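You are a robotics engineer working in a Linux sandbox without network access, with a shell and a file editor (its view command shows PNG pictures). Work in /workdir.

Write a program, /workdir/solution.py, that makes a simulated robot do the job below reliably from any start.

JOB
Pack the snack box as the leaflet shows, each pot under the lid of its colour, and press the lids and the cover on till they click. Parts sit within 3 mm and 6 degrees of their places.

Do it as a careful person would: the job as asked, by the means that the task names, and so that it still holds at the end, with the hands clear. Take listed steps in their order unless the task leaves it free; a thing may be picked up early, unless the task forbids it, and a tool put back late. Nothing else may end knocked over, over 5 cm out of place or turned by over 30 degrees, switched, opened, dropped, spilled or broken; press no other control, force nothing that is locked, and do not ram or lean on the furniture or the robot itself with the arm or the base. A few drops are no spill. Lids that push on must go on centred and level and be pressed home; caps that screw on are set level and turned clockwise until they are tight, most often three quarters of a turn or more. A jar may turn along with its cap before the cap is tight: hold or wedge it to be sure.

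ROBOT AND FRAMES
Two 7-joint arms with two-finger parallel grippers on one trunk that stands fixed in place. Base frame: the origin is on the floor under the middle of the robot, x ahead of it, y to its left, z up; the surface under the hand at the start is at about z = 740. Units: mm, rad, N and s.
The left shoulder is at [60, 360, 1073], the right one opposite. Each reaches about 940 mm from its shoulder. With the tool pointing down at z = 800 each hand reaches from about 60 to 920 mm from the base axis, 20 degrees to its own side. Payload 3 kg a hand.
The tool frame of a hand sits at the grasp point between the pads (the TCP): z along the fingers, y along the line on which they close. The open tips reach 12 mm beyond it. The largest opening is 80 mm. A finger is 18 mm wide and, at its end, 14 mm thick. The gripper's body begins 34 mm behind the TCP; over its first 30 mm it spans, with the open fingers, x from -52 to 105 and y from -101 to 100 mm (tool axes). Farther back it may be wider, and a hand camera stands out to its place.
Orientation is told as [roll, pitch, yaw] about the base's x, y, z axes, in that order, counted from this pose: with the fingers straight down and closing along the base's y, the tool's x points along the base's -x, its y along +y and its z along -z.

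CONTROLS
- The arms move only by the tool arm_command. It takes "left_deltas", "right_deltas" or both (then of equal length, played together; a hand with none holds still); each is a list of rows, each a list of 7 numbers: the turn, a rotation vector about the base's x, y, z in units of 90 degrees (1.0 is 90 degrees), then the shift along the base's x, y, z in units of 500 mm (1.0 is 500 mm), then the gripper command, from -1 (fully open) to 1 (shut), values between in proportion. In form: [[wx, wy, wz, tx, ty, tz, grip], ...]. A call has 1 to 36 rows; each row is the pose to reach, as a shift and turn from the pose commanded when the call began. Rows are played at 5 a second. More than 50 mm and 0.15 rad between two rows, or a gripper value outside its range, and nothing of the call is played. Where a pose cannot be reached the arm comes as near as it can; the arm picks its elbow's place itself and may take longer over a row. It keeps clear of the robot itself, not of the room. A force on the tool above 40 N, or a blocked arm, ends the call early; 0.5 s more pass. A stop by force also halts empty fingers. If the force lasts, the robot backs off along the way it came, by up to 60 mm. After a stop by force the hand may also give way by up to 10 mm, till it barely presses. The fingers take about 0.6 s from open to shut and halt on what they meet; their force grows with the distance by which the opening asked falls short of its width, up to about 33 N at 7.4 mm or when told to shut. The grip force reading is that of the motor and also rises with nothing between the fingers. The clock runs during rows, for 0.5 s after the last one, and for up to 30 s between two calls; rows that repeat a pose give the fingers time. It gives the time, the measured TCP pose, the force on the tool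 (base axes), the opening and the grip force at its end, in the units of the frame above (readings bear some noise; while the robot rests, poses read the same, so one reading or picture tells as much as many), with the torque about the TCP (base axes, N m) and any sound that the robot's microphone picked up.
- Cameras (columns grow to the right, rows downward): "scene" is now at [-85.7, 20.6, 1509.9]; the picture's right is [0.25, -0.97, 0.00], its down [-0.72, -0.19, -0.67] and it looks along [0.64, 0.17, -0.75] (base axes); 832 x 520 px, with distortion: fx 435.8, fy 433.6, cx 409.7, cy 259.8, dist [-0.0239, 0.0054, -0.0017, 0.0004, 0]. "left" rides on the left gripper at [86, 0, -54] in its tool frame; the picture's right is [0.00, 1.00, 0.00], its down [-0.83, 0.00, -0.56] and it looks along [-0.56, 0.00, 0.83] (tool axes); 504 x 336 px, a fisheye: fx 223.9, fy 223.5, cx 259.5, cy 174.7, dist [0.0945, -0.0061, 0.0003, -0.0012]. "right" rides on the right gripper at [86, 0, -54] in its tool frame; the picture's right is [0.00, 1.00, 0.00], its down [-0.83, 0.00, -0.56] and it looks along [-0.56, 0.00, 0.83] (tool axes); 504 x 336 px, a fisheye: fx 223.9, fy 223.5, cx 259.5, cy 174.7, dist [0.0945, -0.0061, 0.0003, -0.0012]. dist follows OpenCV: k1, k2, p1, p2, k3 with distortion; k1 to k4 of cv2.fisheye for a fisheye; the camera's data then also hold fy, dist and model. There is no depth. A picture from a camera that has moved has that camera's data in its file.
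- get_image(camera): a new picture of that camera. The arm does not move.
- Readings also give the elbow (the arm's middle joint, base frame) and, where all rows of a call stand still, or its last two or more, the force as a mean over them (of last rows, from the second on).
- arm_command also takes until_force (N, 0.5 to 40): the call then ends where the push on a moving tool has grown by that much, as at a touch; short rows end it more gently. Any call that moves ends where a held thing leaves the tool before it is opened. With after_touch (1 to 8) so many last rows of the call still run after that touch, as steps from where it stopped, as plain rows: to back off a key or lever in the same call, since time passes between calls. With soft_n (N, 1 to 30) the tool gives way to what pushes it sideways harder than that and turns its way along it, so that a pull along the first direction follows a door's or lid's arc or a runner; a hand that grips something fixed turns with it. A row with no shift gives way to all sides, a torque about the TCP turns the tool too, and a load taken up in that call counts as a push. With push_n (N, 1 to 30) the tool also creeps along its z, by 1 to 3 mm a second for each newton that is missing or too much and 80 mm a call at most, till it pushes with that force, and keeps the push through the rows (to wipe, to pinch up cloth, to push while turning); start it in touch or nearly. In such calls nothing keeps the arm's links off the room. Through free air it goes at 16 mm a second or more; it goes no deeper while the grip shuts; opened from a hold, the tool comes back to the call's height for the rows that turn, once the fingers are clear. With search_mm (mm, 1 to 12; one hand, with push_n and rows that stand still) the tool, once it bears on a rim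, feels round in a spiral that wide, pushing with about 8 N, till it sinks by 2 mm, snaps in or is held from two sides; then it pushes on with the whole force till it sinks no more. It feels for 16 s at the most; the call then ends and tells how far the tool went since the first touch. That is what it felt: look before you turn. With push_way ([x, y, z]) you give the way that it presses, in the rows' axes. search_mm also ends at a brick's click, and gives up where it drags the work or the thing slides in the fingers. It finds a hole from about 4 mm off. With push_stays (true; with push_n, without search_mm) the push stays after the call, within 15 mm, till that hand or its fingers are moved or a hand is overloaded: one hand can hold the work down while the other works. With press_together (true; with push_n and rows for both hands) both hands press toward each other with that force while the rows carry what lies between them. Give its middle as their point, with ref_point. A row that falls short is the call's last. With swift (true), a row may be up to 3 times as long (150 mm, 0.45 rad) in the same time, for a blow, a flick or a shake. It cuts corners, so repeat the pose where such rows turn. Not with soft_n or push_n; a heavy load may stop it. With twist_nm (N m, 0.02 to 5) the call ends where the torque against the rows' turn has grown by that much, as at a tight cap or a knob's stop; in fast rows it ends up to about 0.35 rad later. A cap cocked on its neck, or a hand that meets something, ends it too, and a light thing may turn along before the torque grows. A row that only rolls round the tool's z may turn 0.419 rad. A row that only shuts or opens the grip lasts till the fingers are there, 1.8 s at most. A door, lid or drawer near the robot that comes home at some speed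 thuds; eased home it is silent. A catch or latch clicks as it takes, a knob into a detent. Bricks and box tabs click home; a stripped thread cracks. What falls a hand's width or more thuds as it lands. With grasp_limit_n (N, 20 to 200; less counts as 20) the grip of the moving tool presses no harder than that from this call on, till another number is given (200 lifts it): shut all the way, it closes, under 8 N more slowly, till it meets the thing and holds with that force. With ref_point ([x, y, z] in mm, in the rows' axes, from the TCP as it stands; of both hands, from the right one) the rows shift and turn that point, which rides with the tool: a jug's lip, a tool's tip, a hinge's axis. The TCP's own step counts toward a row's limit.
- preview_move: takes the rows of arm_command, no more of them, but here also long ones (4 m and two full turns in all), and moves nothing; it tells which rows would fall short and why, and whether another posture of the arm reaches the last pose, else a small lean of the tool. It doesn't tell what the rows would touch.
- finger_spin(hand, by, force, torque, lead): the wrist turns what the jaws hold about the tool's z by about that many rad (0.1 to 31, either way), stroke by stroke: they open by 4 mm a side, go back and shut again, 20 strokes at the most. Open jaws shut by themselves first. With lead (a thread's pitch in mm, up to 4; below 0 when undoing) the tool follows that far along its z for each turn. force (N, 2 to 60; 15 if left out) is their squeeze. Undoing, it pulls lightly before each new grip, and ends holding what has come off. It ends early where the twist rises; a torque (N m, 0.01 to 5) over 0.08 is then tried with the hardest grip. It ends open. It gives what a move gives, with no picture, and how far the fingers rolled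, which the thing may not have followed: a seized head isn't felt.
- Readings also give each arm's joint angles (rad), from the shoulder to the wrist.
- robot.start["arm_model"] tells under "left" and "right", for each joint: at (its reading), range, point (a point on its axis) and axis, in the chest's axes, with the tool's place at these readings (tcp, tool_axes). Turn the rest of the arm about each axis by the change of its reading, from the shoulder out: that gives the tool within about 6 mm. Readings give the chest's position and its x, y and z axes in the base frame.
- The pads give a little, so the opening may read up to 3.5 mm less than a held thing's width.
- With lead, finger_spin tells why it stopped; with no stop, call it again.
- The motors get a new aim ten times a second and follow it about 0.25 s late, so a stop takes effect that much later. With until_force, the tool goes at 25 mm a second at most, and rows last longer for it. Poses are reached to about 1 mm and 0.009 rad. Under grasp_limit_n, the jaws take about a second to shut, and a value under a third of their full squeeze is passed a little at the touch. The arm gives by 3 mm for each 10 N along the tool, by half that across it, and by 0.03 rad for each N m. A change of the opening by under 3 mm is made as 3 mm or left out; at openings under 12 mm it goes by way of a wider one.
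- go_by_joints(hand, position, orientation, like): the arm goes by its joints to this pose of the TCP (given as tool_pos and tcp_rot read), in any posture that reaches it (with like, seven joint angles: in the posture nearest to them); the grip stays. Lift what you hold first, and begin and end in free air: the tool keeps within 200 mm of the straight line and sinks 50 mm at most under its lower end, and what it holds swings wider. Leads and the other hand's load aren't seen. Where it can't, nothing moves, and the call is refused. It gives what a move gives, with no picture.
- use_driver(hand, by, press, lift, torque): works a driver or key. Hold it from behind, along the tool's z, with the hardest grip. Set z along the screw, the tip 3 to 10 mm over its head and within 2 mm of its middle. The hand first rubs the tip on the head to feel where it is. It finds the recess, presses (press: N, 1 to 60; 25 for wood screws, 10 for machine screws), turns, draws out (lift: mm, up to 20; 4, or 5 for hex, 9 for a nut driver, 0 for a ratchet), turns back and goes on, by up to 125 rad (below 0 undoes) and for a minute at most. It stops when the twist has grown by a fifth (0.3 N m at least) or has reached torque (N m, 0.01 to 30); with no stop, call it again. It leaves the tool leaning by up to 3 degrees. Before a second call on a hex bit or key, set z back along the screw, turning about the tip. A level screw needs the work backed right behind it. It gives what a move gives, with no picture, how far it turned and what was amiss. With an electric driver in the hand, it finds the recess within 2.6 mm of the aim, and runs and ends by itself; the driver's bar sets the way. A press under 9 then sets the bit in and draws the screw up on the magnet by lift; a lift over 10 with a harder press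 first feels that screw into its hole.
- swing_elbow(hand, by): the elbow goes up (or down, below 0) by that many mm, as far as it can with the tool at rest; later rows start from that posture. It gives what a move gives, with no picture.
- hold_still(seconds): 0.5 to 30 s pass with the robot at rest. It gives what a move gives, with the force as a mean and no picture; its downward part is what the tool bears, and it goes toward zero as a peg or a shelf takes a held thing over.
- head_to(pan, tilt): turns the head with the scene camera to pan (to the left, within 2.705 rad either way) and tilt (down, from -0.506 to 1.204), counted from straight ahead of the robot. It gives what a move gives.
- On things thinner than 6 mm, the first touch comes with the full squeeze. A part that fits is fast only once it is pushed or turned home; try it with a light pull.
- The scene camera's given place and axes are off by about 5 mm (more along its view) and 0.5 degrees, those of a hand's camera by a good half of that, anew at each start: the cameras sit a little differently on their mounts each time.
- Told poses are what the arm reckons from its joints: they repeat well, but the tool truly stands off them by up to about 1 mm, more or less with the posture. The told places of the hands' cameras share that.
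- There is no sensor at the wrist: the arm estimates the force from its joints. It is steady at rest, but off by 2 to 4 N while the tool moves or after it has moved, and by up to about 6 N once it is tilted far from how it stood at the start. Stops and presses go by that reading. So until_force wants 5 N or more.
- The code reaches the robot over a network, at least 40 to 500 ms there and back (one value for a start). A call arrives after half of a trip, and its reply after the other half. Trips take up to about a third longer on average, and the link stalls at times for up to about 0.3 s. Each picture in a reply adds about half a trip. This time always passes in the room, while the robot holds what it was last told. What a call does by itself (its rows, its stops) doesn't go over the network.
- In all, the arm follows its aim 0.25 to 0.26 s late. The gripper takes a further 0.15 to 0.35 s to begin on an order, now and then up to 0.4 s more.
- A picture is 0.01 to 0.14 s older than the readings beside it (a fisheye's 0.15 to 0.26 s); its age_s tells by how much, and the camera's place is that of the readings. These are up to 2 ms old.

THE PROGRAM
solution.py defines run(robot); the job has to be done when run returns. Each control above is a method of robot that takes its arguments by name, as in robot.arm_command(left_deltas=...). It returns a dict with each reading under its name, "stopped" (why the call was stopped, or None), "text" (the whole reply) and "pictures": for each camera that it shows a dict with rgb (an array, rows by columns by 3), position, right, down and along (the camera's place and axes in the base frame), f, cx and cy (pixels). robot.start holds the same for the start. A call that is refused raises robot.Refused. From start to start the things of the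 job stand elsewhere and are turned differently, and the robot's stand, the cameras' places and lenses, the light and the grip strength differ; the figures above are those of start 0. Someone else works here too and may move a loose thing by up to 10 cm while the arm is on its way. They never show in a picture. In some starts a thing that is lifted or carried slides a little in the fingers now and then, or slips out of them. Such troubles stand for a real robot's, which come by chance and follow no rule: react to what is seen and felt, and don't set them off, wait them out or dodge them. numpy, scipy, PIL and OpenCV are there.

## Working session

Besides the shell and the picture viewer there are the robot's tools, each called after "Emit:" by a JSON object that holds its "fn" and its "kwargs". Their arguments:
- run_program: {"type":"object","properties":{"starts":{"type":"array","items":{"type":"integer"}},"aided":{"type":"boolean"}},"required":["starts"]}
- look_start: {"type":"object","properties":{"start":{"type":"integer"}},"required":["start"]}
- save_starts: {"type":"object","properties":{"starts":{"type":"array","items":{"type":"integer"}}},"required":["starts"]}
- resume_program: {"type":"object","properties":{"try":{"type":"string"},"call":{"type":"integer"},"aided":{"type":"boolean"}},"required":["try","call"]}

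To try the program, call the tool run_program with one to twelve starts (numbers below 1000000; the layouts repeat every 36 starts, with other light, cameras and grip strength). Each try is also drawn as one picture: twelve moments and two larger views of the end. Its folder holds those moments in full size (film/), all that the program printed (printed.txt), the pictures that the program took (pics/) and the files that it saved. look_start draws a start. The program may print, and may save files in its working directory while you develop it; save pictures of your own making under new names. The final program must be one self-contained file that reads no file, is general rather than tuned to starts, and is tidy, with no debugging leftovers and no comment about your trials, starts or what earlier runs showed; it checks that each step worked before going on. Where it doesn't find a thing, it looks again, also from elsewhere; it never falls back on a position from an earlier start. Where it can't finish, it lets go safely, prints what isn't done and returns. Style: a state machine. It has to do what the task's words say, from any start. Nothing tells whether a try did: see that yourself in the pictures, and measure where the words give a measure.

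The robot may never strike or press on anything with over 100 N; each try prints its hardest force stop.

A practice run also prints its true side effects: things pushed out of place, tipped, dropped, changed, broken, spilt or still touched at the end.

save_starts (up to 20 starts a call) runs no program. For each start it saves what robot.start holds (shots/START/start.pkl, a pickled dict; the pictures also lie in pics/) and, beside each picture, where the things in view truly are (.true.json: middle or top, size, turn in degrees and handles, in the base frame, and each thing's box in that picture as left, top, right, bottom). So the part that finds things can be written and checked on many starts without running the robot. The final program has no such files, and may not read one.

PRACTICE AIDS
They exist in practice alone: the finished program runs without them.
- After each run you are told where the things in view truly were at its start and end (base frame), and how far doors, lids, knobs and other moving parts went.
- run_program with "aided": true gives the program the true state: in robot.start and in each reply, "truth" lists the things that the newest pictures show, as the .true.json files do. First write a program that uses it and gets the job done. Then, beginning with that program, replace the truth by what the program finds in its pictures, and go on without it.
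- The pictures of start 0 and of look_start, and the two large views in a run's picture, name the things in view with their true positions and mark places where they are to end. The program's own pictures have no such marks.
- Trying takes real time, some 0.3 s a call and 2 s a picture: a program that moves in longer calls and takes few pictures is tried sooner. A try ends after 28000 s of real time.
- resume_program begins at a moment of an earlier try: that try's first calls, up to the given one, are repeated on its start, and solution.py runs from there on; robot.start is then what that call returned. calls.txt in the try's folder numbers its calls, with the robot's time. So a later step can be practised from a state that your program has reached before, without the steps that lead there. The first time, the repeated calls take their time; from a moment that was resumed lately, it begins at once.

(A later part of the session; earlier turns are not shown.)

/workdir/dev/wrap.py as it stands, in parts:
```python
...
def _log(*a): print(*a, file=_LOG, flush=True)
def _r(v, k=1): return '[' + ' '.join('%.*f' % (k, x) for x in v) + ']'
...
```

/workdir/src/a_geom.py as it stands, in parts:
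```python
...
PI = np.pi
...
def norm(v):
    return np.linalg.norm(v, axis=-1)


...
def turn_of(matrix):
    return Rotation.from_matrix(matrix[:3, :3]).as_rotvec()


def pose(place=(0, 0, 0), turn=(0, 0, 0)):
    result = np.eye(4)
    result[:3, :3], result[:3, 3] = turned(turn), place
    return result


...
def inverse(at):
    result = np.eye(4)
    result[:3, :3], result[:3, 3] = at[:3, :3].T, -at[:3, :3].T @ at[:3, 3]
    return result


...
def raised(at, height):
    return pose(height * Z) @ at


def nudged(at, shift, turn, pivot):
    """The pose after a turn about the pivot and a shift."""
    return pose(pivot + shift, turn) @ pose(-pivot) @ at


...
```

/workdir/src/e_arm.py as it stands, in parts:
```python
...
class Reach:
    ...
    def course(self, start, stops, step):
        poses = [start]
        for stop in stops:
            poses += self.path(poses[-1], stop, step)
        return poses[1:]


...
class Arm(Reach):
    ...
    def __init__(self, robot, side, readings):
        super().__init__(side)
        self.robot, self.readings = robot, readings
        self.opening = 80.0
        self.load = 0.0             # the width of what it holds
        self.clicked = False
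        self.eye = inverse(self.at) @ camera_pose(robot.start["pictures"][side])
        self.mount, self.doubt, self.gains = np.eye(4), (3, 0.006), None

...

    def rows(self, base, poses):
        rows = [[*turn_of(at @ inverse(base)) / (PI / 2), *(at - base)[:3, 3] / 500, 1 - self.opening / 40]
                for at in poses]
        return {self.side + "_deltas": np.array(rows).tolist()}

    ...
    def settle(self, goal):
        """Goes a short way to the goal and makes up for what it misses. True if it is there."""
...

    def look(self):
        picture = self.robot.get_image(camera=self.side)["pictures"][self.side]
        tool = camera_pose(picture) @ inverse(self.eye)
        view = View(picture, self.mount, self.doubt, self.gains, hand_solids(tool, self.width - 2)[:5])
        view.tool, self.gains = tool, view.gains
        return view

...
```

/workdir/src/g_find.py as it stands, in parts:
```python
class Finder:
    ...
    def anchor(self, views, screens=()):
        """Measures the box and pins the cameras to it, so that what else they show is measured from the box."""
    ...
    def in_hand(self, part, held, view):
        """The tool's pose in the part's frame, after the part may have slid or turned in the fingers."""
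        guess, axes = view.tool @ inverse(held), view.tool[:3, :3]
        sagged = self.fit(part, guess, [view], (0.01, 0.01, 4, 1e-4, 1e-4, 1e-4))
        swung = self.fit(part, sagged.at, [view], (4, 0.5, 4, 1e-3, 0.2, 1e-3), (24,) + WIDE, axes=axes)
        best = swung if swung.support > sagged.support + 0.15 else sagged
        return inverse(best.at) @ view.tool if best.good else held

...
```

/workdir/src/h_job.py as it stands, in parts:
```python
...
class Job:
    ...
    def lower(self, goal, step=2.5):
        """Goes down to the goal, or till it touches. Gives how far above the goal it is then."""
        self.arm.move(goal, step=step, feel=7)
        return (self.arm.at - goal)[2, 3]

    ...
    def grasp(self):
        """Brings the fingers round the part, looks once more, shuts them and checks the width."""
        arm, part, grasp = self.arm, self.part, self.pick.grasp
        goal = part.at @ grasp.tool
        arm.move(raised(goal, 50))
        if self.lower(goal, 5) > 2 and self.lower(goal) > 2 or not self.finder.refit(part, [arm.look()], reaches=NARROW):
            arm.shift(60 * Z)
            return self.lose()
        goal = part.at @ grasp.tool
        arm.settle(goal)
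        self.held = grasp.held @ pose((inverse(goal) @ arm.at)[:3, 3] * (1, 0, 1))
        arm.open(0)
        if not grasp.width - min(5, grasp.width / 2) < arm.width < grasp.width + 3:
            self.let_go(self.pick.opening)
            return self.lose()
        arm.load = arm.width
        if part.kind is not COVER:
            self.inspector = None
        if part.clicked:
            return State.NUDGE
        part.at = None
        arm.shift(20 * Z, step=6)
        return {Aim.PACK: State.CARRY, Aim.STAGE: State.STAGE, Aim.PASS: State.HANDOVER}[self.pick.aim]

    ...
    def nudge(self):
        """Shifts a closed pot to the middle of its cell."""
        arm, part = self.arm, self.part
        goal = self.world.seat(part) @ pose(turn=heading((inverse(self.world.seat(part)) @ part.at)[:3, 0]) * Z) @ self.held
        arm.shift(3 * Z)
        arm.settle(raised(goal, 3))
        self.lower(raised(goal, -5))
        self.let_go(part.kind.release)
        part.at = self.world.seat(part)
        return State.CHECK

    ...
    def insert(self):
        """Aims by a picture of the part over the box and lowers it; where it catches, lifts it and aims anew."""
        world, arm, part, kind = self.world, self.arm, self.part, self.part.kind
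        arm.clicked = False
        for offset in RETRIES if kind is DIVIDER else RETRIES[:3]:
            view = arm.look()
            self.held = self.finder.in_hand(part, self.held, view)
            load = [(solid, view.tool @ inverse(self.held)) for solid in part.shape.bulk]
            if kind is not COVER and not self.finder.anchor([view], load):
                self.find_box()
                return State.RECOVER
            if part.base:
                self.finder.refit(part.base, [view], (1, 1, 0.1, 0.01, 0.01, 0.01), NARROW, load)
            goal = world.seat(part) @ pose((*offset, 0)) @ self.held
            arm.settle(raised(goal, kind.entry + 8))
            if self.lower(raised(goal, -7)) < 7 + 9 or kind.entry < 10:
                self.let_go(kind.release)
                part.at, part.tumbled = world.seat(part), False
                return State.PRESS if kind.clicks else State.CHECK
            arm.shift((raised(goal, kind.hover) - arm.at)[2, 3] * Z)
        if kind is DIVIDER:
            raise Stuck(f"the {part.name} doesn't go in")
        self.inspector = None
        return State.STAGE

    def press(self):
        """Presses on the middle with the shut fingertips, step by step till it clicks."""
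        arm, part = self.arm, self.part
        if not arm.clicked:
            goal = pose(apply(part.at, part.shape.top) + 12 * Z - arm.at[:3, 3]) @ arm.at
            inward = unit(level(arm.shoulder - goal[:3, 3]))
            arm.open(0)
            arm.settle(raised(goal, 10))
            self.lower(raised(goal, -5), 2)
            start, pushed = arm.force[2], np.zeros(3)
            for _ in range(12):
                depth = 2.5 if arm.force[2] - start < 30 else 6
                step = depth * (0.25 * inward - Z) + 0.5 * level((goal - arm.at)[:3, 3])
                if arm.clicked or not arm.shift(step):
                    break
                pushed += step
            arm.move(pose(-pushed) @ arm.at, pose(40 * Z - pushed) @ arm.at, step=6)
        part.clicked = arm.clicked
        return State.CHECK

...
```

```bash
cd /workdir && cat dev/wrap.py dev/hooks.py dev/base.py dev/build.py dev/plan36.py; ls runs
```

```text
# ======== dev wrapper
import pickle, time, traceback
DEV = dict(@OPTS@)
_LOG = open('log.txt', 'w'); _T = {}; _VIEWS = []; _FITS = []
_NAMES = {'teal snack box': 'box', 'green toddler spoon': 'spoon', 'orange toddler fork': 'fork', 'snack box cover': 'cover', 'small drainer': 'drainer'}
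def _short(n): return _NAMES.get(n, n.replace('snack ', '').replace('pot lid', 'lid'))
def _log(*a): print(*a, file=_LOG, flush=True)
def _r(v, k=1): return '[' + ' '.join('%.*f' % (k, x) for x in v) + ']'
def _tpose(t):
    a = np.radians(t['yaw']) + (PI / 2 if _short(t['name']) in ('spoon', 'fork', 'ice pack') else 0)
    return pose(t['centre'][:2] + [t['foot_top_z'][0]], a * Z)
class _Robot:
    def __init__(s, r):
        s.r = r; s.start = r.start; s.Refused = r.Refused; s.n = 0; s.t = 0; s.upd(r.start)
    def upd(s, L):
        for t in L.get('truth') or []: _T[_short(t['name'])] = t
        s.t = L.get('t', s.t); return L
    def __getattr__(s, k):
        def f(**kw):
            s.n += 1
            try: L = s.upd(getattr(s.r, k)(**kw))
            except s.r.Refused as e: _log('   REFUSED', k, e); raise
            if k == 'preview_move': _log('    preview', {a: b for a, b in L.items() if 'short' in a})
            if k == 'arm_command':
                h = 'left' if 'left_deltas' in kw else 'right'; rows = kw[h + '_deltas']
                extra = {a: b for a, b in L.items() if not a.startswith(('left', 'right', 'chest', 'head ')) and a not in ('t', 'text', 'truth', 'pictures', 'stopped') and b}
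                _log('    #%d' % s.n, h[0], len(rows), 'd', _r(np.array(rows[-1][3:6]) * 500), '->', _r(L[h + '_tool_pos']), 'F', _r(L[h + '_contact_force']), 'w', L[h + '_grip_width'], ('STOP ' + L['stopped'][11:17]+L['stopped'].split(':')[-1][:32]) if L['stopped'] else '', extra or '')
            return L
        return f
def _err(thing, at):
    t = _T.get(thing.name)
    if t is None or at is None: return ''
    tp = _tpose(t); d = apply(at, thing.shape.middle) - t['centre']
    if t['tilt'] < 3: d[2] = at[2, 3] - tp[2, 3]
    y = np.degrees(heading(at[:3, 0]) - heading(tp[:3, 0])); per = 360 if thing.name in ('spoon', 'fork', 'box') else 180
    return 'err ' + _r(d) + ('' if thing.kind and thing.kind.round else ' yaw %.1f' % ((y + per / 2) % per - per / 2)) + ' tilt %.0f/%d' % (np.degrees(lean(at[:3, 2])), t['tilt'])
def _rel(part):
    if part.name not in _T or 'box' not in _T: return ''
    o = inverse(_tpose(_T['box']) @ part.seat) @ _tpose(_T[part.name])
    return 'true ' + _r(o[:3, 3]) + ' yaw %.0f tilt %d' % (0 if part.kind.round else (np.degrees(heading(o[:3, 0])) + 90) % 180 - 90, _T[part.name]['tilt'])
_fit0 = Finder.fit; _quiet = [0]
def _fit(self, thing, guess, views, doubt=FLAT, *a, **k):
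    r = _fit0(self, thing, guess, views, doubt, *a, **k)
    if not _quiet[0]:
        _log('   fit', thing.name, 'v%s' % [getattr(v, 'index', -1) for v in views], 's%.2f n%d' % (r.support, r.count), 'moved', _r((r.at - guess)[:3, 3]), _err(thing, r.at), ('mount ' + _r(r.mount[:3, 3]) + _r(turn_of(r.mount), 4)) if k.get('calibrate') else '')
    _FITS.append((thing.name, [getattr(v, 'index', -1) for v in views], guess, r.at, r.support, r.cameras, _quiet[0], {t.name: t.at for t in self.world.things}))
    return r
Finder.fit = _fit
_loc0 = Finder.locate; _sc0 = Finder.score; _SC = []
def _score(self, *a): _SC.append(_sc0(self, *a)); return _SC[-1]
def _locate(self, thing, *a, **k):
    _quiet[0] += 1; _SC.clear(); t0 = time.time(); r = _loc0(self, thing, *a, **k); _quiet[0] -= 1
    _log('   locate', thing.name, r, 'tumbled' * thing.tumbled, _r(_SC, 2), _err(thing, thing.at), '%.0fs' % (time.time() - t0)); return r
Finder.locate = _locate; Finder.score = _score
_v0 = View.__init__
def _vinit(self, picture, mount, doubt, gains=None, screens=()):
    _v0(self, picture, mount, doubt, gains, screens); self.index = len(_VIEWS)
    _VIEWS.append((picture, mount, doubt, self.gains, [at for _, at in screens], dict(_T)))
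View.__init__ = _vinit
def _state(name):
    f = getattr(Job, name)
    def g(self):
        _log('%s %s %s #%d t%.0f' % (name.upper(), self.part and self.part.name, self.arm.side, self.robot.n, self.robot.t))
        hook = globals().get('_before_' + name)
        if hook: hook(self)
        r = f(self); p = self.part
        if name == 'plan': k = self.pick; t = p.at @ k.grasp.tool; _log('  pick', k.aim.name, k.arm.side, 'c%.0f lean%.0f slack%.0f open%.0f' % (k.cost, np.degrees(lean(-t[:3, 2])), k.arm.slack(t), k.opening), _r(k.grasp.held[:3, 3]))
        if name == 'check' and p.at is not None: _log('  RESULT', p.name, p.packed, 'misfit %.2f' % self.world.misfit(p), 'seen', _r((inverse(self.world.box.at @ p.seat) @ p.at)[:3, 3]), _rel(p))
        if name == 'inspect':
            for p in self.world.parts[:-1]: _log('  INSPECT', p.name, p.packed, 'misfit %.2f' % self.world.misfit(p), _rel(p))
        return r
    setattr(Job, name, g)
for _s in State: _state(_s.name.lower())
@HOOKS@
def run(robot):
    t0 = time.time(); job = Job(_Robot(robot))
    try: job.run()
    except SystemExit: pass
    except Exception: _log(traceback.format_exc()); print(traceback.format_exc()[-600:])
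    _log('real %.0f cpu %.0f' % (time.time() - t0, time.process_time()))
    pickle.dump((_VIEWS, _FITS), open('log.pkl', 'wb'))
def _before_insert(self):
    world, arm, part, kind = self.world, self.arm, self.part, self.part.kind
    rng=np.random.default_rng(1)
    if part.name=='white divider':
        # tracked command vs measured
        arm.move(raised(arm.at,-60),step=2.5,feel=0.5)
        c=arm.at; g0=raised(c,25)
        def go(g,step=10):
            nonlocal c
            P=arm.path(c,g,step); P+=P[-1:]*2
            r=self.robot.r.arm_command(**arm.rows(c,P)); self.robot.n+=1; arm.readings.update(r); c=g
            return _r((arm.at-c)[:3,3])+_r(turn_of(arm.at@inverse(c))*1000,0)
        for k in range(10):
            g=pose((*rng.uniform(-1.5,1.5,2),0))@g0
            _log('  EXP',go(raised(g,20)),go(raised(g,8),2.5),go(raised(g,0),2.5),go(raised(g,-10),2.5))
        go(raised(g0,-25))
    offs=[(x,0) for x in (0,-1.6,1.6,-1.2,1.2,-.8,.8,-.4,.4,0)]+[(0,y) for y in (-2,2,-1.5,1.5,-1,1,-.5,.5)]
    for off in offs:
        view = arm.look(); _quiet[0]+=1
        self.held = self.finder.in_hand(part, self.held, view)
        load = [(solid, view.tool @ inverse(self.held)) for solid in part.shape.bulk]
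        self.finder.anchor([view], load)
        if part.base: self.finder.refit(part.base, [view], (1, 1, 0.1, 0.01, 0.01, 0.01), NARROW, load)
        _quiet[0]-=1
        goal = world.seat(part) @ pose((*off, 0)) @ self.held
        arm.move(raised(goal, kind.entry + 4))
        h=self.lower(raised(goal, 2),2)
        o=inverse(world.seat(part))@arm.at@inverse(self.held); sgn=np.sign(world.seat(part)[:3,0]@(arm.at@inverse(self.held))[:3,0])
        _log('  TRY',off,'at',_r(o[:3,3]),'turn',_r(turn_of(o)*1000,0),'held',_r(self.held[:3,3]),'box',_r(world.box.at[:3,3]),'white',_r((inverse(world.box.at)@raised(world.parts[0].at,0)@pose(30*Z))[:2,3]) if part.base else '')
        arm.shift((raised(goal, kind.hover) - arm.at)[2, 3] * Z)
def _before_plan(self):
    if self.part.name=='ice pack': raise SystemExit
import sys,pickle,glob,json,time,os
for _f in sorted(glob.glob('/workdir/src/*.py')): exec(compile(open(_f).read(),_f,'exec'))
NAMES={'teal snack box':'box','green toddler spoon':'spoon','orange toddler fork':'fork','snack box cover':'cover','small drainer':'drainer'}
def short(n): return NAMES.get(n,n.replace('snack ','').replace('pot lid','lid'))
def tpose(t):
    a=np.radians(t['yaw'])+(PI/2 if short(t['name']) in('spoon','fork','ice pack') else 0)
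    return pose(t['centre'][:2]+[t['foot_top_z'][0]],a*Z)
def truth(i):
    T={}
    for c in ['scene','left','right']:
        for t in json.load(open(f'/workdir/shots/{i}/pics/000_{c}.true.json'))['things']: T[short(t['name'])]=tpose(t)
    return T
def draw(v,items,others=(),s=2,cam=None,crop=None,peers=()):
    im=cv2.resize(np.clip(v.rgb*1.1,0,255).astype(np.uint8),None,fx=s,fy=s,interpolation=cv2.INTER_CUBIC); cam=v.at if cam is None else cam; U=[]
    for sh,at in items:
        P,N,sc=v.outline(sh,at,[o for o in others if o[1] is not at],list(peers),cam)
        if not len(P): continue
        off,ok=v.edges(P,N,sc,sh.colour,2,cam); uv=(v.project(P,cam)[0]+0.5)*s-0.5; U.append(uv)
        for u,o,k in zip(uv,off,ok): cv2.circle(im,(int(round(u[0])),int(round(u[1]))),1 if s>1.2 else 0,(0,0,255) if k and abs(o)<1.1 else (255,0,255),-1)
    if crop:
        U=np.vstack(U) if U else np.array([[250*s,170*s]]); c=((U.min(0)+U.max(0))/2).astype(int); im=cv2.copyMakeBorder(im,crop,crop,crop,crop,0)[c[1]+crop//2:c[1]+crop//2+crop,c[0]+crop//2:c[0]+crop//2+crop]
    return im
def mosaic(ims,cols,name='a.png'):
    ims=list(ims); H=max(i.shape[0] for i in ims);W=max(i.shape[1] for i in ims)
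    ims=[cv2.copyMakeBorder(i,0,H-i.shape[0],0,W-i.shape[1],0) for i in ims]
    while len(ims)%cols: ims.append(np.zeros_like(ims[0]))
    cv2.imwrite('/workdir/v/'+name,np.vstack([np.hstack(ims[k:k+cols]) for k in range(0,len(ims),cols)])[:,:,::-1])
def load(run):
    V,F=pickle.load(open(glob.glob(f'/workdir/runs/{run}*/log.pkl')[0] if '_' not in run else f'/workdir/runs/{run}/log.pkl','rb')); out=[]
    for k,(p,mount,doubt,gains,scr,T) in enumerate(V):
        v=View(p,mount,doubt,gains,list(zip([TIP,SHANK,TIP,SHANK,PALM],scr))); v.index=k; v.T=T; out.append(v)
    return out,F
_W=[]
def world():
    if not _W: _W.append(World([Reach('left'),Reach('right')]))
    return _W[0]
def setup(f):
    W=world()
    for t in W.things: t.at=f[7][t.name]
    return W,next(t for t in W.things if t.name==f[0])
def showfit(V,f,k=0,s=2,crop=None):
    W,t=setup(f); return draw(V[f[1][k]],[(t.shape,f[3])],W.solids(t),s,f[5][k],crop,[(so,p.at) for p in Finder(W).peers(t) for so in p.shape.solids])
import sys,glob
src=''.join(open(f).read() for f in sorted(glob.glob('/workdir/src/*.py')))
if len(sys.argv)>1:
    w=open('/workdir/dev/wrap.py').read().replace('@OPTS@',sys.argv[2] if len(sys.argv)>2 else '')
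    src+=w.replace('@HOOKS@',open('/workdir/dev/hooks.py').read())
open('/workdir/solution.py','w').write(src); compile(src,'s','exec'); print(len(src.splitlines()),'lines')
exec(open('base.py').read())
LF=pickle.load(open('leaflets.pkl','rb')); A=[Reach('left'),Reach('right')]; W=World(A)
def desc(pk,at):
    t=at@pk.grasp.tool; sk=np.degrees(norm(turn_of(inverse(pk.grasp.held)@pk.grasp.tool)))
    return f"{pk.aim.name} {pk.arm.side[0]} c{pk.cost:.0f} ln{np.degrees(lean(-t[:3,2])):.0f} sk{sk:.0f} x{pk.grasp.held[0,3]:.0f} sl{pk.arm.slack(t):.0f} rm{W.room(t,pk.opening,p if pk.aim is Aim.DRAG else None):.0f}"
for i in map(int,sys.argv[1:]) if sys.argv[1:] else range(36):
    T=truth(i); t0=time.time(); msg=[]
    T.setdefault('drainer',pose((T['white divider'][:3,3]+T['yellow divider'][:3,3])/2-4*Z,turn_of(T['white divider'])))
    for t in W.things: t.at=T.get(t.name); t.packed=False
    W.leaflet.at=LF[i]
    for p in W.parts:
        pk=W.pick(p)
        if pk is None: msg.append(p.name+': NONE')
        elif pk.aim is not Aim.PACK or pk.cost>8.5:
            m=p.name+': '+desc(pk,p.at)
            if pk.aim is Aim.STAGE:
                pk.arm.at=p.at@pk.grasp.held; st=W.staging(p,pk.arm,pk.grasp.held); m+=' ->'+('NOSPOT' if st is None else '%.0f'%norm(level(st[:3,3]-p.at[:3,3])))
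            msg.append(m)
        p.at=W.seat(p); p.packed=True
    print(i,'%.0fs'%(time.time()-t0),' | '.join(msg),flush=True)
003_start1
004_start6
005_start6
006_start6
007_start11
008_start10
008_start15
008_start16
008_start2
008_start6
008_start8
009_start1
009_start12
009_start14
009_start18
009_start19
009_start20
009_start22
009_start26
009_start29
009_start4
009_start7
009_start9
010_start29
011_start2
011_start6
012_start2
012_start6
013_start2
013_start6
```

```bash
cd /workdir && grep -v "^    #" runs/013_start2/log.txt | cut -c1-200 | sed -n 1,200p | grep -v locate | head -90
```

```text
SURVEY white divider left #0 t0
   fit box v[3, 4, 5, 6, 7, 8] s0.97 n1134 moved [-0.4 1.1 -0.0] err [-0.1 0.5 -0.0] yaw 0.1 tilt 0/0 mount [-0.7 0.0 -3.1][0.0056 0.0015 -0.0014]
   fit box v[13, 14, 15, 16, 17, 18] s0.95 n1026 moved [0.3 -0.3 -0.0] err [0.3 0.2 -0.0] yaw 0.5 tilt 0/0 mount [5.3 0.7 -0.8][-0.0060 0.0033 -0.0027]
   fit leaflet v[3, 4, 5, 6, 7, 8, 9, 10, 11, 12, 13, 14, 15, 16, 17, 18, 19, 20, 21, 22] s0.77 n621 moved [5.2 -3.3 0.3] err [-23.8 -2.9 0.3] yaw -89.9 tilt 0/0 
   fit white divider v[6, 15, 21, 5] s0.93 n107 moved [-0.7 0.8 -0.1] err [0.3 0.4 0.0] yaw -0.1 tilt 0/0 
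   fit white divider v[11, 15, 21, 5] s0.00 n178 moved [0.0 0.0 0.0] err [85.7 -20.3 0.1] yaw -0.2 tilt 0/0 
NEXT white divider left #44 t96
PLAN white divider left #44 t96
  pick PACK left c2 lean0 slack110 open18 [0.0 -0.0 26.5]
APPROACH white divider left #44 t96
   fit white divider v[23] s1.00 n30 moved [-0.4 -1.0 0.0] err [-0.1 -0.6 0.0] yaw -0.2 tilt 0/0 
GRASP white divider left #46 t108
   fit white divider v[24] s0.97 n35 moved [0.4 -0.3 -0.0] err [0.3 -1.0 -0.0] yaw 0.0 tilt 0/0 
CARRY white divider left #55 t124
INSERT white divider left #56 t127
  EXP [-0.1 0.5 0.2][-1 2 0] [-0.0 0.2 -0.3][-1 2 0] [0.3 0.3 0.1][0 0 0] [0.1 0.5 -0.1][0 0 0]
  EXP [0.6 -0.0 -0.1][-1 2 0] [0.3 0.2 0.3][0 0 0] [0.4 0.1 0.2][0 0 0] [0.1 0.2 -0.2][-1 2 0]
  EXP [0.2 0.6 0.2][-1 2 0] [0.4 0.4 0.2][0 0 0] [0.2 0.4 0.1][0 0 0] [-0.0 0.4 0.4][0 0 0]
  EXP [-0.3 0.5 -0.5][0 0 0] [0.0 0.6 -0.1][-1 2 0] [0.4 0.8 0.4][0 0 0] [0.2 0.2 0.0][0 0 0]
  EXP [0.3 0.6 -0.3][0 0 0] [0.5 0.9 0.1][-1 2 0] [-0.3 -0.1 -0.1][0 0 0] [-0.1 0.3 0.0][0 0 0]
  EXP [-0.2 0.4 0.2][-1 2 0] [0.0 0.3 -0.5][-1 2 0] [-0.2 0.3 0.4][0 0 0] [-0.2 0.3 0.2][-1 2 0]
  EXP [0.1 0.4 -0.3][-1 2 0] [0.2 0.3 -0.2][-1 2 0] [0.3 0.1 0.2][0 0 0] [0.1 0.3 0.1][0 0 0]
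  EXP [-0.0 0.2 0.2][-1 2 0] [0.5 0.3 0.3][-1 2 0] [0.5 0.6 0.5][0 0 0] [0.2 0.5 -0.3][0 0 0]
  EXP [-0.4 0.3 -0.1][0 0 0] [0.2 0.4 0.4][-1 2 0] [0.4 0.6 -0.4][0 0 0] [0.3 -0.0 -0.1][0 0 0]
  EXP [-0.0 0.2 0.3][-1 2 0] [0.3 0.0 -0.2][-1 2 0] [-0.4 0.7 0.0][0 0 0] [-0.6 0.5 -0.4][-1 2 0]
  TRY (0, 0) at [0.4 0.0 2.5] turn [-3 0 3] held [-0.0 -0.0 27.9] box [489.2 32.2 740.2] white 
  TRY (-1.6, 0) at [-1.5 0.7 21.7] turn [-3 7 -1] held [-0.0 -0.0 29.0] box [489.9 31.5 740.4] white 
  TRY (1.6, 0) at [1.5 -0.4 21.4] turn [6 -6 -1] held [-0.0 -0.0 28.8] box [489.8 31.2 740.4] white 
  TRY (-1.2, 0) at [-0.8 0.4 21.7] turn [1 7 0] held [-0.0 -0.0 29.0] box [489.9 31.2 740.5] white 
  TRY (1.2, 0) at [1.1 0.1 3.0] turn [-3 -1 -1] held [-0.0 -0.0 28.9] box [489.9 31.0 740.5] white 
  TRY (-0.8, 0) at [-0.4 -0.2 21.8] turn [5 -5 -1] held [-0.0 -0.0 29.1] box [489.9 29.9 740.7] white 
  TRY (0.8, 0) at [0.9 -0.0 2.4] turn [0 -1 -3] held [-0.0 -0.0 28.9] box [489.8 30.1 740.8] white 
  TRY (-0.4, 0) at [-0.5 0.2 20.6] turn [-1 6 -2] held [-0.0 -0.0 29.3] box [489.9 29.2 740.7] white 
  TRY (0.4, 0) at [0.5 0.2 1.9] turn [-2 -3 6] held [-0.0 -0.0 29.1] box [490.1 29.0 740.7] white 
  TRY (0, 0) at [-0.2 0.2 20.9] turn [6 1 1] held [-0.0 -0.0 29.6] box [490.9 28.0 740.6] white 
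  TRY (0, -2) at [0.0 -2.0 2.3] turn [0 1 -1] held [-0.0 -0.0 29.5] box [490.8 27.9 740.8] white 
  TRY (0, 2) at [-0.7 3.2 23.7] turn [-1 4 2] held [-0.0 -0.0 28.9] box [490.8 28.8 740.6] white 
  TRY (0, -1.5) at [0.2 -1.6 2.1] turn [-0 -5 1] held [-0.0 -0.0 29.1] box [490.4 28.7 740.7] white 
  TRY (0, 1.5) at [-0.4 1.9 23.9] turn [1 2 -2] held [-0.0 -0.0 28.7] box [490.5 29.2 740.6] white 
  TRY (0, -1) at [0.0 -0.7 20.3] turn [-2 2 4] held [-0.0 -0.0 29.0] box [490.3 29.3 740.8] white 
  TRY (0, 1) at [-1.2 1.4 21.4] turn [1 -3 -0] held [-0.0 -0.0 29.7] box [490.4 29.3 740.8] white 
  TRY (0, -0.5) at [0.0 -0.2 19.7] turn [0 -3 -1] held [-0.0 -0.0 29.5] box [490.3 29.4 740.8] white 
  TRY (0, 0.5) at [0.4 0.1 19.6] turn [-2 -0 -8] held [-0.0 -0.0 29.7] box [491.1 29.4 740.6] white 
   fit white divider v[43] s0.95 n93 moved [-0.0 0.0 0.0] err [0.1 -0.0 1.1] yaw 0.7 tilt 0/1 
   fit white divider v[43] s1.00 n91 moved [-1.0 -0.5 -0.9] err [-1.0 -0.6 0.2] yaw 0.7 tilt 0/1 
   fit box v[43] s0.96 n178 moved [-0.0 -0.5 0.1] err [0.1 -1.0 0.7] yaw 0.6 tilt 0/0 
   fit white divider v[44] s0.92 n92 moved [-0.0 -0.0 0.2] err [-0.1 -0.2 1.4] yaw 0.4 tilt 0/1 
   fit white divider v[44] s1.00 n91 moved [-0.9 -0.4 -1.1] err [-1.2 -0.7 0.3] yaw 0.5 tilt 0/1 
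   fit box v[44] s0.95 n177 moved [-0.1 -0.1 0.1] err [0.0 -1.2 0.8] yaw 0.6 tilt 0/0 
CHECK white divider left #185 t374
   fit box v[45, 46] s0.96 n414 moved [1.3 -0.5 -0.1] err [0.3 -0.7 0.7] yaw 0.5 tilt 0/0 
   fit white divider v[45, 46] s0.94 n227 moved [0.7 -0.1 1.6] err [0.3 0.2 2.2] yaw 0.7 tilt 1/0 
  RESULT white divider True misfit 0.57 seen [0.4 -0.7 1.6] true [0.7 -0.1 0.0] yaw 0 tilt 0
NEXT white divider left #189 t380
PLAN yellow divider left #189 t380
  pick PACK left c3 lean0 slack70 open26 [16.0 -0.0 26.5]
APPROACH yellow divider left #189 t380
   fit yellow divider v[47] s0.97 n87 moved [-0.4 -1.3 -0.0] err [-0.1 -1.7 0.1] yaw -0.1 tilt 0/0 
GRASP yellow divider left #191 t383
   fit yellow divider v[48] s0.93 n71 moved [0.2 -0.8 -0.0] err [0.1 -2.4 0.0] yaw -0.2 tilt 0/0 
CARRY yellow divider left #201 t400
INSERT yellow divider left #202 t405
  TRY (0, 0) at [0.4 0.4 27.9] turn [0 -1 1] held [-16.0 -0.0 28.5] box [493.0 29.0 740.8] white [-48.1 -1.2]
  TRY (-1.6, 0) at [-2.0 -0.2 21.4] turn [2 7 -6] held [-16.0 -0.0 29.3] box [493.2 29.1 740.6] white [-47.9 -1.3]
  TRY (1.6, 0) at [1.5 -0.1 2.9] turn [-1 -2 3] held [-16.0 -0.0 29.6] box [493.1 28.8 740.5] white [-47.9 -1.3]
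  TRY (-1.2, 0) at [-1.1 -0.5 20.8] turn [2 5 -4] held [-16.0 -0.0 29.4] box [492.5 29.5 740.8] white [-47.9 -1.3]
  TRY (1.2, 0) at [1.6 -0.3 2.1] turn [-3 -3 -2] held [-16.0 -0.0 29.4] box [492.9 29.4 740.6] white [-47.8 -1.5]
  TRY (-0.8, 0) at [0.5 0.7 20.0] turn [0 -3 3] held [-16.0 -0.0 29.4] box [491.9 30.4 740.7] white [-47.8 -1.6]
  TRY (0.8, 0) at [1.7 0.5 27.5] turn [1 3 -0] held [-16.0 -0.0 29.3] box [491.6 31.2 740.6] white [-48.2 -1.5]
  TRY (-0.4, 0) at [0.9 0.2 20.3] turn [-3 -4 -3] held [-16.0 -0.0 29.3] box [491.6 31.1 740.7] white [-48.2 -1.3]
  TRY (0.4, 0) at [1.1 -0.2 19.2] turn [4 -1 3] held [-16.0 -0.0 29.3] box [491.5 31.4 740.6] white [-48.2 -1.7]
  TRY (0, 0) at [0.6 -0.5 19.0] turn [-5 5 -8] held [-16.0 -0.0 29.4] box [491.4 31.9 740.8] white [-48.0 -1.5]
  TRY (0, -2) at [1.7 -1.8 27.5] turn [2 -11 -3] held [-16.0 -0.0 29.2] box [490.9 32.3 740.6] white [-48.0 -1.6]
  TRY (0, 2) at [0.6 1.3 27.4] turn [-1 -4 -2] held [-16.0 -0.0 29.3] box [491.2 32.4 740.7] white [-48.0 -1.5]
  TRY (0, -1.5) at [0.4 -1.5 27.4] turn [-1 -4 -2] held [-16.0 -0.0 29.2] box [491.3 32.4 740.7] white [-47.9 -1.7]
  TRY (0, 1.5) at [0.9 1.3 27.2] turn [-5 3 3] held [-16.0 -0.0 29.3] box [491.0 32.3 740.7] white [-48.2 -1.6]
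  TRY (0, -1) at [0.7 -1.3 27.5] turn [2 -1 3] held [-16.0 -0.0 29.4] box [491.2 32.4 740.5] white [-48.1 -1.6]
  TRY (0, 1) at [1.0 1.0 27.4] turn [5 -6 2] held [-16.0 -0.0 29.4] box [491.2 32.3 740.6] white [-48.2 -1.5]
  TRY (0, -0.5) at [0.5 -0.3 19.4] turn [3 5 0] held [-16.0 -0.0 29.3] box [491.6 32.3 740.6] white [-48.2 -1.6]
  TRY (0, 0.5) at [0.3 1.1 27.6] turn [-0 -4 -2] held [-16.0 -0.0 29.3] box [491.5 32.7 740.7] white [-48.0 -1.5]
   fit yellow divider v[67] s0.82 n60 moved [-0.0 -0.0 -0.1] err [0.9 -1.0 -1.7] yaw 0.4 tilt 1/0 
   fit yellow divider v[67] s0.85 n59 moved [0.5 -1.1 -0.9] err [1.6 -2.4 -2.6] yaw 0.4 tilt 1/0 
   fit box v[67] s0.94 n184 moved [-0.2 0.0 -0.1] err [1.3 -0.3 0.6] yaw 0.6 tilt 0/0 
   fit white divider v[67] s0.88 n97 moved [-0.2 -0.0 -0.0] err [-0.5 1.0 1.9] yaw 0.4 tilt 1/0 
   fit yellow divider v[68] s0.80 n60 moved [-0.0 -0.0 0.1] err [0.9 -1.3 -1.6] yaw 0.4 tilt 1/0 
   fit yellow divider v[68] s0.85 n59 moved [0.4 -1.0 -1.4] err [1.5 -2.7 -2.9] yaw 0.4 tilt 1/0 
   fit box v[68] s0.96 n179 moved [-0.1 0.1 0.2] err [1.2 -0.1 0.9] yaw 0.5 tilt 0/0 
   fit white divider v[68] s0.90 n96 moved [-0.0 0.0 -0.0] err [-0.5 1.1 2.2] yaw 0.4 tilt 1/0 
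   fit yellow divider v[69] s0.82 n60 moved [-0.0 -0.0 -0.0] err [1.1 -1.3 -1.2] yaw 0.5 tilt 0/1 
   fit yellow divider v[69] s0.88 n58 moved [0.4 -1.0 -1.1] err [1.7 -2.7 -2.3] yaw 0.5 tilt 2/1 
```

View /workdir/runs/013_start6/film.png

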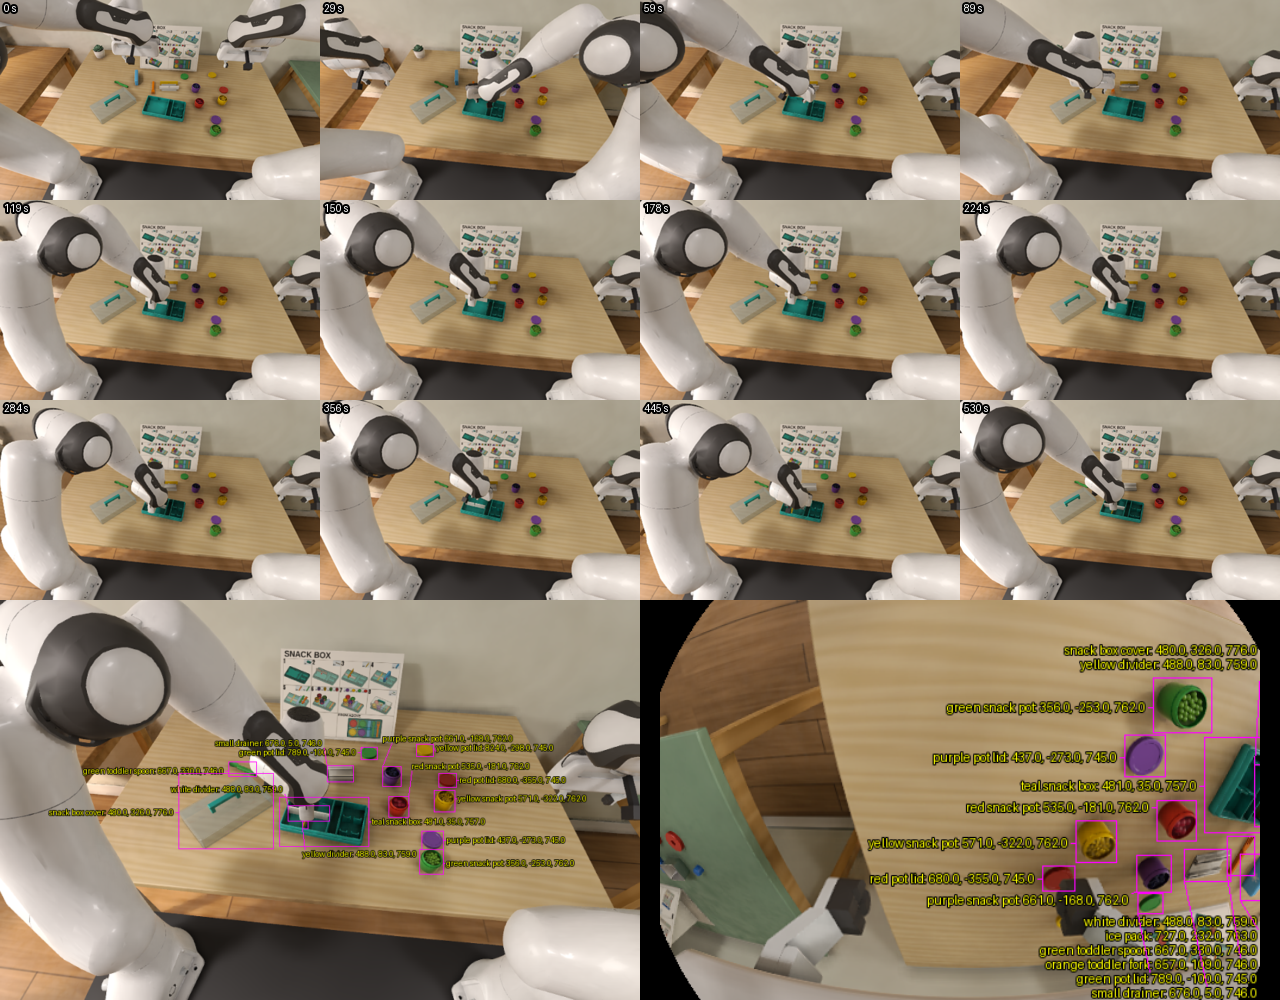

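```bash
cd /workdir && grep -v "^    #" runs/013_start6/log.txt | cut -c1-160 | grep -v -e locate -e EXP | sed -n '6,80p' | sed 's/turn \[[^]]*\]//'; tail -1 runs/013_start6/log.txt
```

```text
   fit white divider v[6, 16, 5, 11] s0.87 n118 moved [-1.5 0.1 0.0] err [-0.8 0.3 0.1] yaw 0.4 tilt 0/0 
NEXT white divider left #44 t89
PLAN white divider left #44 t89
  pick PACK left c2 lean0 slack103 open18 [-0.0 0.0 26.5]
APPROACH white divider left #44 t89
   fit white divider v[23] s1.00 n30 moved [0.8 -1.1 -0.0] err [0.0 -0.8 0.1] yaw 0.1 tilt 0/0 
GRASP white divider left #46 t100
   fit white divider v[24] s1.00 n34 moved [0.4 -0.3 -0.0] err [0.4 -1.1 0.1] yaw 0.1 tilt 0/0 
CARRY white divider left #56 t116
INSERT white divider left #57 t119
  TRY (0, 0) at [-0.0 -0.1 1.6]  held [0.0 0.0 28.3] box [488.9 22.0 739.9] white 
  TRY (-1.6, 0) at [-1.1 0.6 19.1]  held [0.0 0.0 28.7] box [489.7 22.3 740.0] white 
  TRY (1.6, 0) at [1.9 0.2 2.0]  held [0.0 0.0 28.4] box [489.7 22.9 739.8] white 
  TRY (-1.2, 0) at [-0.2 0.2 19.7]  held [0.1 0.0 28.4] box [490.0 22.7 739.8] white 
  TRY (1.2, 0) at [1.3 0.2 1.8]  held [0.1 0.0 28.3] box [490.2 22.9 739.8] white 
  TRY (-0.8, 0) at [0.4 0.2 18.7]  held [0.1 0.0 28.2] box [490.8 22.5 739.9] white 
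  TRY (0.8, 0) at [0.4 0.3 2.3]  held [0.1 0.0 28.5] box [491.0 22.9 739.7] white 
  TRY (-0.4, 0) at [0.1 0.2 2.4]  held [0.1 0.0 28.6] box [491.8 22.9 739.8] white 
  TRY (0.4, 0) at [0.2 0.2 2.3]  held [0.1 0.0 28.5] box [492.4 23.5 739.9] white 
  TRY (0, 0) at [-0.1 0.3 1.8]  held [0.1 0.0 28.3] box [492.7 24.0 739.8] white 
  TRY (0, -2) at [0.2 -2.6 2.5]  held [0.1 0.0 28.3] box [493.8 24.8 739.7] white 
  TRY (0, 2) at [0.4 2.7 23.0]  held [0.1 0.0 28.4] box [491.9 25.5 739.7] white 
  TRY (0, -1.5) at [0.0 -1.4 2.5]  held [0.1 0.0 28.5] box [492.0 25.6 739.7] white 
  TRY (0, 1.5) at [-0.2 1.3 20.0]  held [0.1 0.0 28.7] box [490.9 26.4 739.8] white 
  TRY (0, -1) at [0.7 -0.7 2.1]  held [0.1 0.0 28.5] box [491.4 26.7 739.7] white 
  TRY (0, 1) at [-0.0 1.4 20.6]  held [0.1 0.0 28.6] box [490.9 27.3 739.7] white 
  TRY (0, -0.5) at [-0.6 -0.6 2.4]  held [0.1 0.0 28.4] box [491.0 26.9 739.6] white 
  TRY (0, 0.5) at [-0.4 1.1 2.5]  held [0.1 0.0 27.4] box [491.1 28.3 739.8] white 
   fit white divider v[43] s0.91 n90 moved [0.0 0.0 0.4] err [0.3 -2.5 -0.8] yaw -0.2 tilt 1/3 
   fit white divider v[43] s0.99 n90 moved [0.5 1.6 -0.3] err [0.6 -1.9 -1.1] yaw -0.2 tilt 4/3 
   fit box v[43] s0.94 n170 moved [1.4 1.5 0.0] err [0.3 -0.2 -0.2] yaw -0.5 tilt 0/0 
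CHECK white divider left #179 t351
   fit box v[44, 45] s0.91 n434 moved [0.4 1.4 0.1] err [0.7 -0.8 -0.1] yaw -0.6 tilt 0/0 
   fit white divider v[44, 45] s0.96 n223 moved [0.6 2.0 0.3] err [0.8 0.0 0.2] yaw 0.1 tilt 1/0 
  RESULT white divider True misfit 0.24 seen [-0.7 0.1 0.2] true [0.2 0.5 0.0] yaw -1 tilt 0
NEXT white divider left #183 t356
PLAN yellow divider left #183 t356
  pick PACK left c2 lean0 slack76 open26 [-16.0 0.0 26.5]
APPROACH yellow divider left #183 t356
   fit yellow divider v[46] s0.93 n117 moved [-0.7 1.8 0.0] err [0.4 2.0 0.1] yaw 0.4 tilt 0/0 
GRASP yellow divider left #185 t360
   fit yellow divider v[47] s0.99 n84 moved [0.7 -3.4 -0.0] err [1.1 -1.4 0.1] yaw 0.1 tilt 0/0 
CARRY yellow divider left #195 t376
INSERT yellow divider left #196 t380
  TRY (0, 0) at [0.8 0.1 19.5]  held [-15.2 0.0 28.1] box [492.3 30.9 740.3] white [-49.7 -0.3]
  TRY (-1.6, 0) at [-1.1 -0.5 22.4]  held [-15.2 0.0 28.1] box [491.1 31.6 740.1] white [-49.7 -0.5]
  TRY (1.6, 0) at [1.9 -0.1 1.7]  held [-15.2 0.0 28.2] box [491.3 31.9 740.2] white [-49.6 -0.3]
  TRY (-1.2, 0) at [-1.1 0.3 22.1]  held [-15.2 0.0 28.1] box [490.0 32.1 740.2] white [-49.6 -0.5]
  TRY (1.2, 0) at [0.8 0.4 1.8]  held [-15.2 -0.0 28.1] box [490.2 32.1 740.2] white [-49.7 -0.3]
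  TRY (-0.8, 0) at [0.7 -0.0 19.0]  held [-15.2 -0.0 28.0] box [489.1 32.7 740.0] white [-49.7 -0.5]
  TRY (0.8, 0) at [0.6 -0.3 13.1]  held [-15.2 -0.0 28.0] box [487.3 33.4 740.0] white [-49.7 -0.4]
  TRY (-0.4, 0) at [0.6 -0.2 19.9]  held [-15.2 -0.0 28.0] box [486.3 33.3 739.8] white [-49.6 -0.3]
  TRY (0.4, 0) at [1.7 -0.4 28.1]  held [-15.2 -0.0 28.3] box [485.9 33.7 740.0] white [-49.8 -0.3]
  TRY (0, 0) at [0.3 -0.5 13.0]  held [-15.2 -0.0 28.2] box [486.0 33.7 740.2] white [-49.8 -0.4]
  TRY (0, -2) at [1.0 -2.6 28.7]  held [-15.2 -0.0 28.1] box [484.8 33.8 740.1] white [-49.5 -0.4]
  TRY (0, 2) at [0.9 2.2 28.4]  held [-15.2 -0.0 28.3] box [484.5 33.7 740.1] white [-49.2 -0.4]
  TRY (0, -1.5) at [0.7 -1.2 28.3]  held [-15.2 -0.0 28.0] box [484.5 33.8 740.2] white [-49.5 -0.5]
  TRY (0, 1.5) at [0.2 1.2 28.4]  held [-15.2 -0.0 28.1] box [484.6 33.7 740.2] white [-49.3 -0.5]
  TRY (0, -1) at [0.5 -1.1 28.3]  held [-15.2 -0.0 28.2] box [484.5 33.7 740.3] white [-49.4 -0.4]
  TRY (0, 1) at [0.6 0.4 28.3]  held [-15.2 -0.0 28.1] box [484.5 33.8 740.1] white [-49.2 -0.4]
  TRY (0, -0.5) at [0.6 -0.1 20.0]  held [-15.2 -0.0 28.2] box [484.3 33.8 740.1] white [-49.1 -0.5]
  TRY (0, 0.5) at [0.2 0.6 28.3]  held [-15.2 -0.0 28.2] box [484.1 33.9 740.2] white [-49.2 -0.3]
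   fit yellow divider v[66] s0.95 n62 moved [0.0 0.0 -0.0] err [1.8 0.1 -0.3] yaw 0.2 tilt 0/1 
   fit yellow divider v[66] s0.92 n61 moved [0.3 0.2 -0.3] err [2.1 0.3 -0.6] yaw 0.2 tilt 0/1 
   fit box v[66] s0.98 n182 moved [0.0 -0.1 -0.0] err [0.1 -1.2 0.2] yaw 0.2 tilt 0/0 
   fit white divider v[66] s0.89 n108 moved [-0.1 0.2 -0.0] err [0.1 -0.4 0.4] yaw 0.2 tilt 0/0 
   fit yellow divider v[67] s0.92 n60 moved [0.0 0.0 -0.1] err [1.4 -0.0 -0.6] yaw 0.2 tilt 0/1 
   fit yellow divider v[67] s0.93 n61 moved [0.2 0.3 -0.2] err [1.6 0.3 -0.7] yaw 0.2 tilt 0/1 
   fit box v[67] s0.97 n182 moved [-1.0 0.0 0.1] err [0.1 -1.2 0.3] yaw 0.2 tilt 0/0 
   fit white divider v[67] s0.88 n104 moved [0.1 -0.1 -0.0] err [-0.8 -0.5 0.5] yaw 0.3 tilt 0/0 
   fit yellow divider v[68] s0.94 n62 moved [0.0 0.0 0.1] err [2.3 -0.5 -0.2] yaw 0.4 tilt 0/0 
   fit yellow divider v[68] s0.90 n62 moved [-0.2 0.3 0.2] err [2.2 -0.2 -0.1] yaw 0.4 tilt 0/0 
   fit box v[68] s0.97 n183 moved [-1.2 0.1 -0.1] err [-0.1 -1.1 0.2] yaw -0.5 tilt 0/0 
   fit white divider v[68] s0.87 n104 moved [0.2 -0.0 -0.0] err [0.0 -0.4 0.4] yaw -0.5 tilt 0/0 
CHECK yellow divider left #290 t524
real 547 cpu 15
```

```bash
cd /workdir && python3 - <<'E'
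import re
p='src/e_arm.py'; s=open(p).read()
s=s.replace('''        self.opening = 80.0
        self.load = 0.0 ''','''        self.aim = self.at          # the pose last commanded, as far as it is known
        self.opening = 80.0
        self.load = 0.0 ''')
a=s.index('    def rows(self'); b=s.index('    def look(self')
s=s[:a]+'''    def rows(self, poses):
        rows = [[*turn_of(at @ inverse(self.aim)) / (PI / 2), *(at - self.aim)[:3, 3] / 500, 1 - self.opening / 40]
                for at in poses]
        return {self.side + "_deltas": np.array(rows).tolist()}

    def play(self, poses, **options):
        """Goes through the poses. True if nothing stopped it."""
        while poses:
            turns = np.array([norm(turn_of(at @ inverse(self.aim))) for at in poses[:36]] + [PI])
            count = (turns > 2.8).argmax()
            reply = self.robot.arm_command(**self.rows(poses[:count]), **options)
            self.readings.update(reply)
            self.clicked |= "snap" in str(reply.get("heard"))
            aim, poses = poses[count - 1], poses[count:]
            shift, turn = (self.at - aim)[:3, 3], turn_of(self.at @ inverse(aim))
            share = 1 if reply["stopped"] or norm(shift) > 1.5 or norm(turn) > 0.015 else 0.25
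            self.aim = nudged(aim, share * shift, share * turn, aim[:3, 3])
            if self.load and (self.width < self.load / 2 or "left the tool" in str(reply["stopped"])):
                self.load = 0.0
                raise Dropped
            if reply["stopped"]:
                return False
        return True

    def move(self, *stops, step=35, feel=None):
        """Goes by the stops and comes to rest; with `feel` it ends at a touch of so many newtons."""
        poses = self.course(self.aim, stops, step)
        return self.play(poses + poses[-1:] * 2, **({"until_force": feel} if feel else {}))

    def reaches(self, *stops):
        """Whether the robot itself finds that the arm gets by these stops."""
        poses = self.course(self.aim, stops, 200)
        rows = self.rows(poses[::-len(poses) // 30][::-1])
        return not self.robot.preview_move(**rows).get(self.side + " hand would fall short")

    def shift(self, by, step=10, feel=None):
        return self.move(pose(by) @ self.aim, step=step, feel=feel)

    def open(self, opening):
        """Sets the fingers; 0 shuts them."""
        self.opening, self.load = float(np.clip(opening, 0, 80)), 0.0
        self.play([self.aim] * 7)

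'''+s[b:]
open(p,'w').write(s)
p='src/h_job.py'; s=open(p).read()
s=s.replace('arm.settle(goal)','arm.move(goal, step=10)').replace('arm.settle(raised(goal, 3))','arm.move(raised(goal, 3), step=10)').replace('arm.settle(raised(goal, kind.entry + 8))','arm.move(raised(goal, kind.entry + 8), step=10)').replace('arm.settle(raised(goal, 10))','arm.move(raised(goal, 10), step=10)')
open(p,'w').write(s)
E
cat > dev/hooks.py <<'E'
def _before_insert(self):
    world, arm, part, kind = self.world, self.arm, self.part, self.part.kind
    offs=[(-2,0),(3,0),(0,2.5),(-1.5,-2.5),(2.5,2),(-1,1)]
    for off in offs:
        view = arm.look(); _quiet[0]+=1
        self.held = self.finder.in_hand(part, self.held, view)
        load = [(solid, view.tool @ inverse(self.held)) for solid in part.shape.bulk]
        self.finder.anchor([view], load)
        _quiet[0]-=1
        seat=world.box.at@part.seat
        goal = seat @ pose((*off, 0)) @ self.held
        arm.move(raised(goal, kind.entry + 4))
        h=self.lower(raised(goal, 3),2.5)
        def rel(): return _r((inverse(seat)@arm.at@inverse(self.held))[:3,3])
        _log('  TRY',off,'at',rel(),'held',_r(self.held[:3,3]),'box',_r(world.box.at[:3,3]))
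        for k in range(3):
            if (arm.at-goal)[2,3]<8: break
            t0=self.robot.t
            r=self.robot.arm_command(**arm.rows([arm.aim]*2),push_n=8,search_mm=4); arm.readings.update(r); arm.aim=arm.at
            _log('    S',rel(),'F',_r(arm.force),'dt %.0f'%(self.robot.t-t0),r['stopped'],[l for l in r['text'].split('\n') if not l.startswith(('left','right','chest','head','t:','truth'))][:3] if off==offs[0] else '')
        arm.shift((raised(goal, kind.hover) - arm.at)[2, 3] * Z)
def _before_plan(self):
    if self.part.name=='ice pack': raise SystemExit
E
python3 dev/build.py dev
```

```text
1750 lines
```

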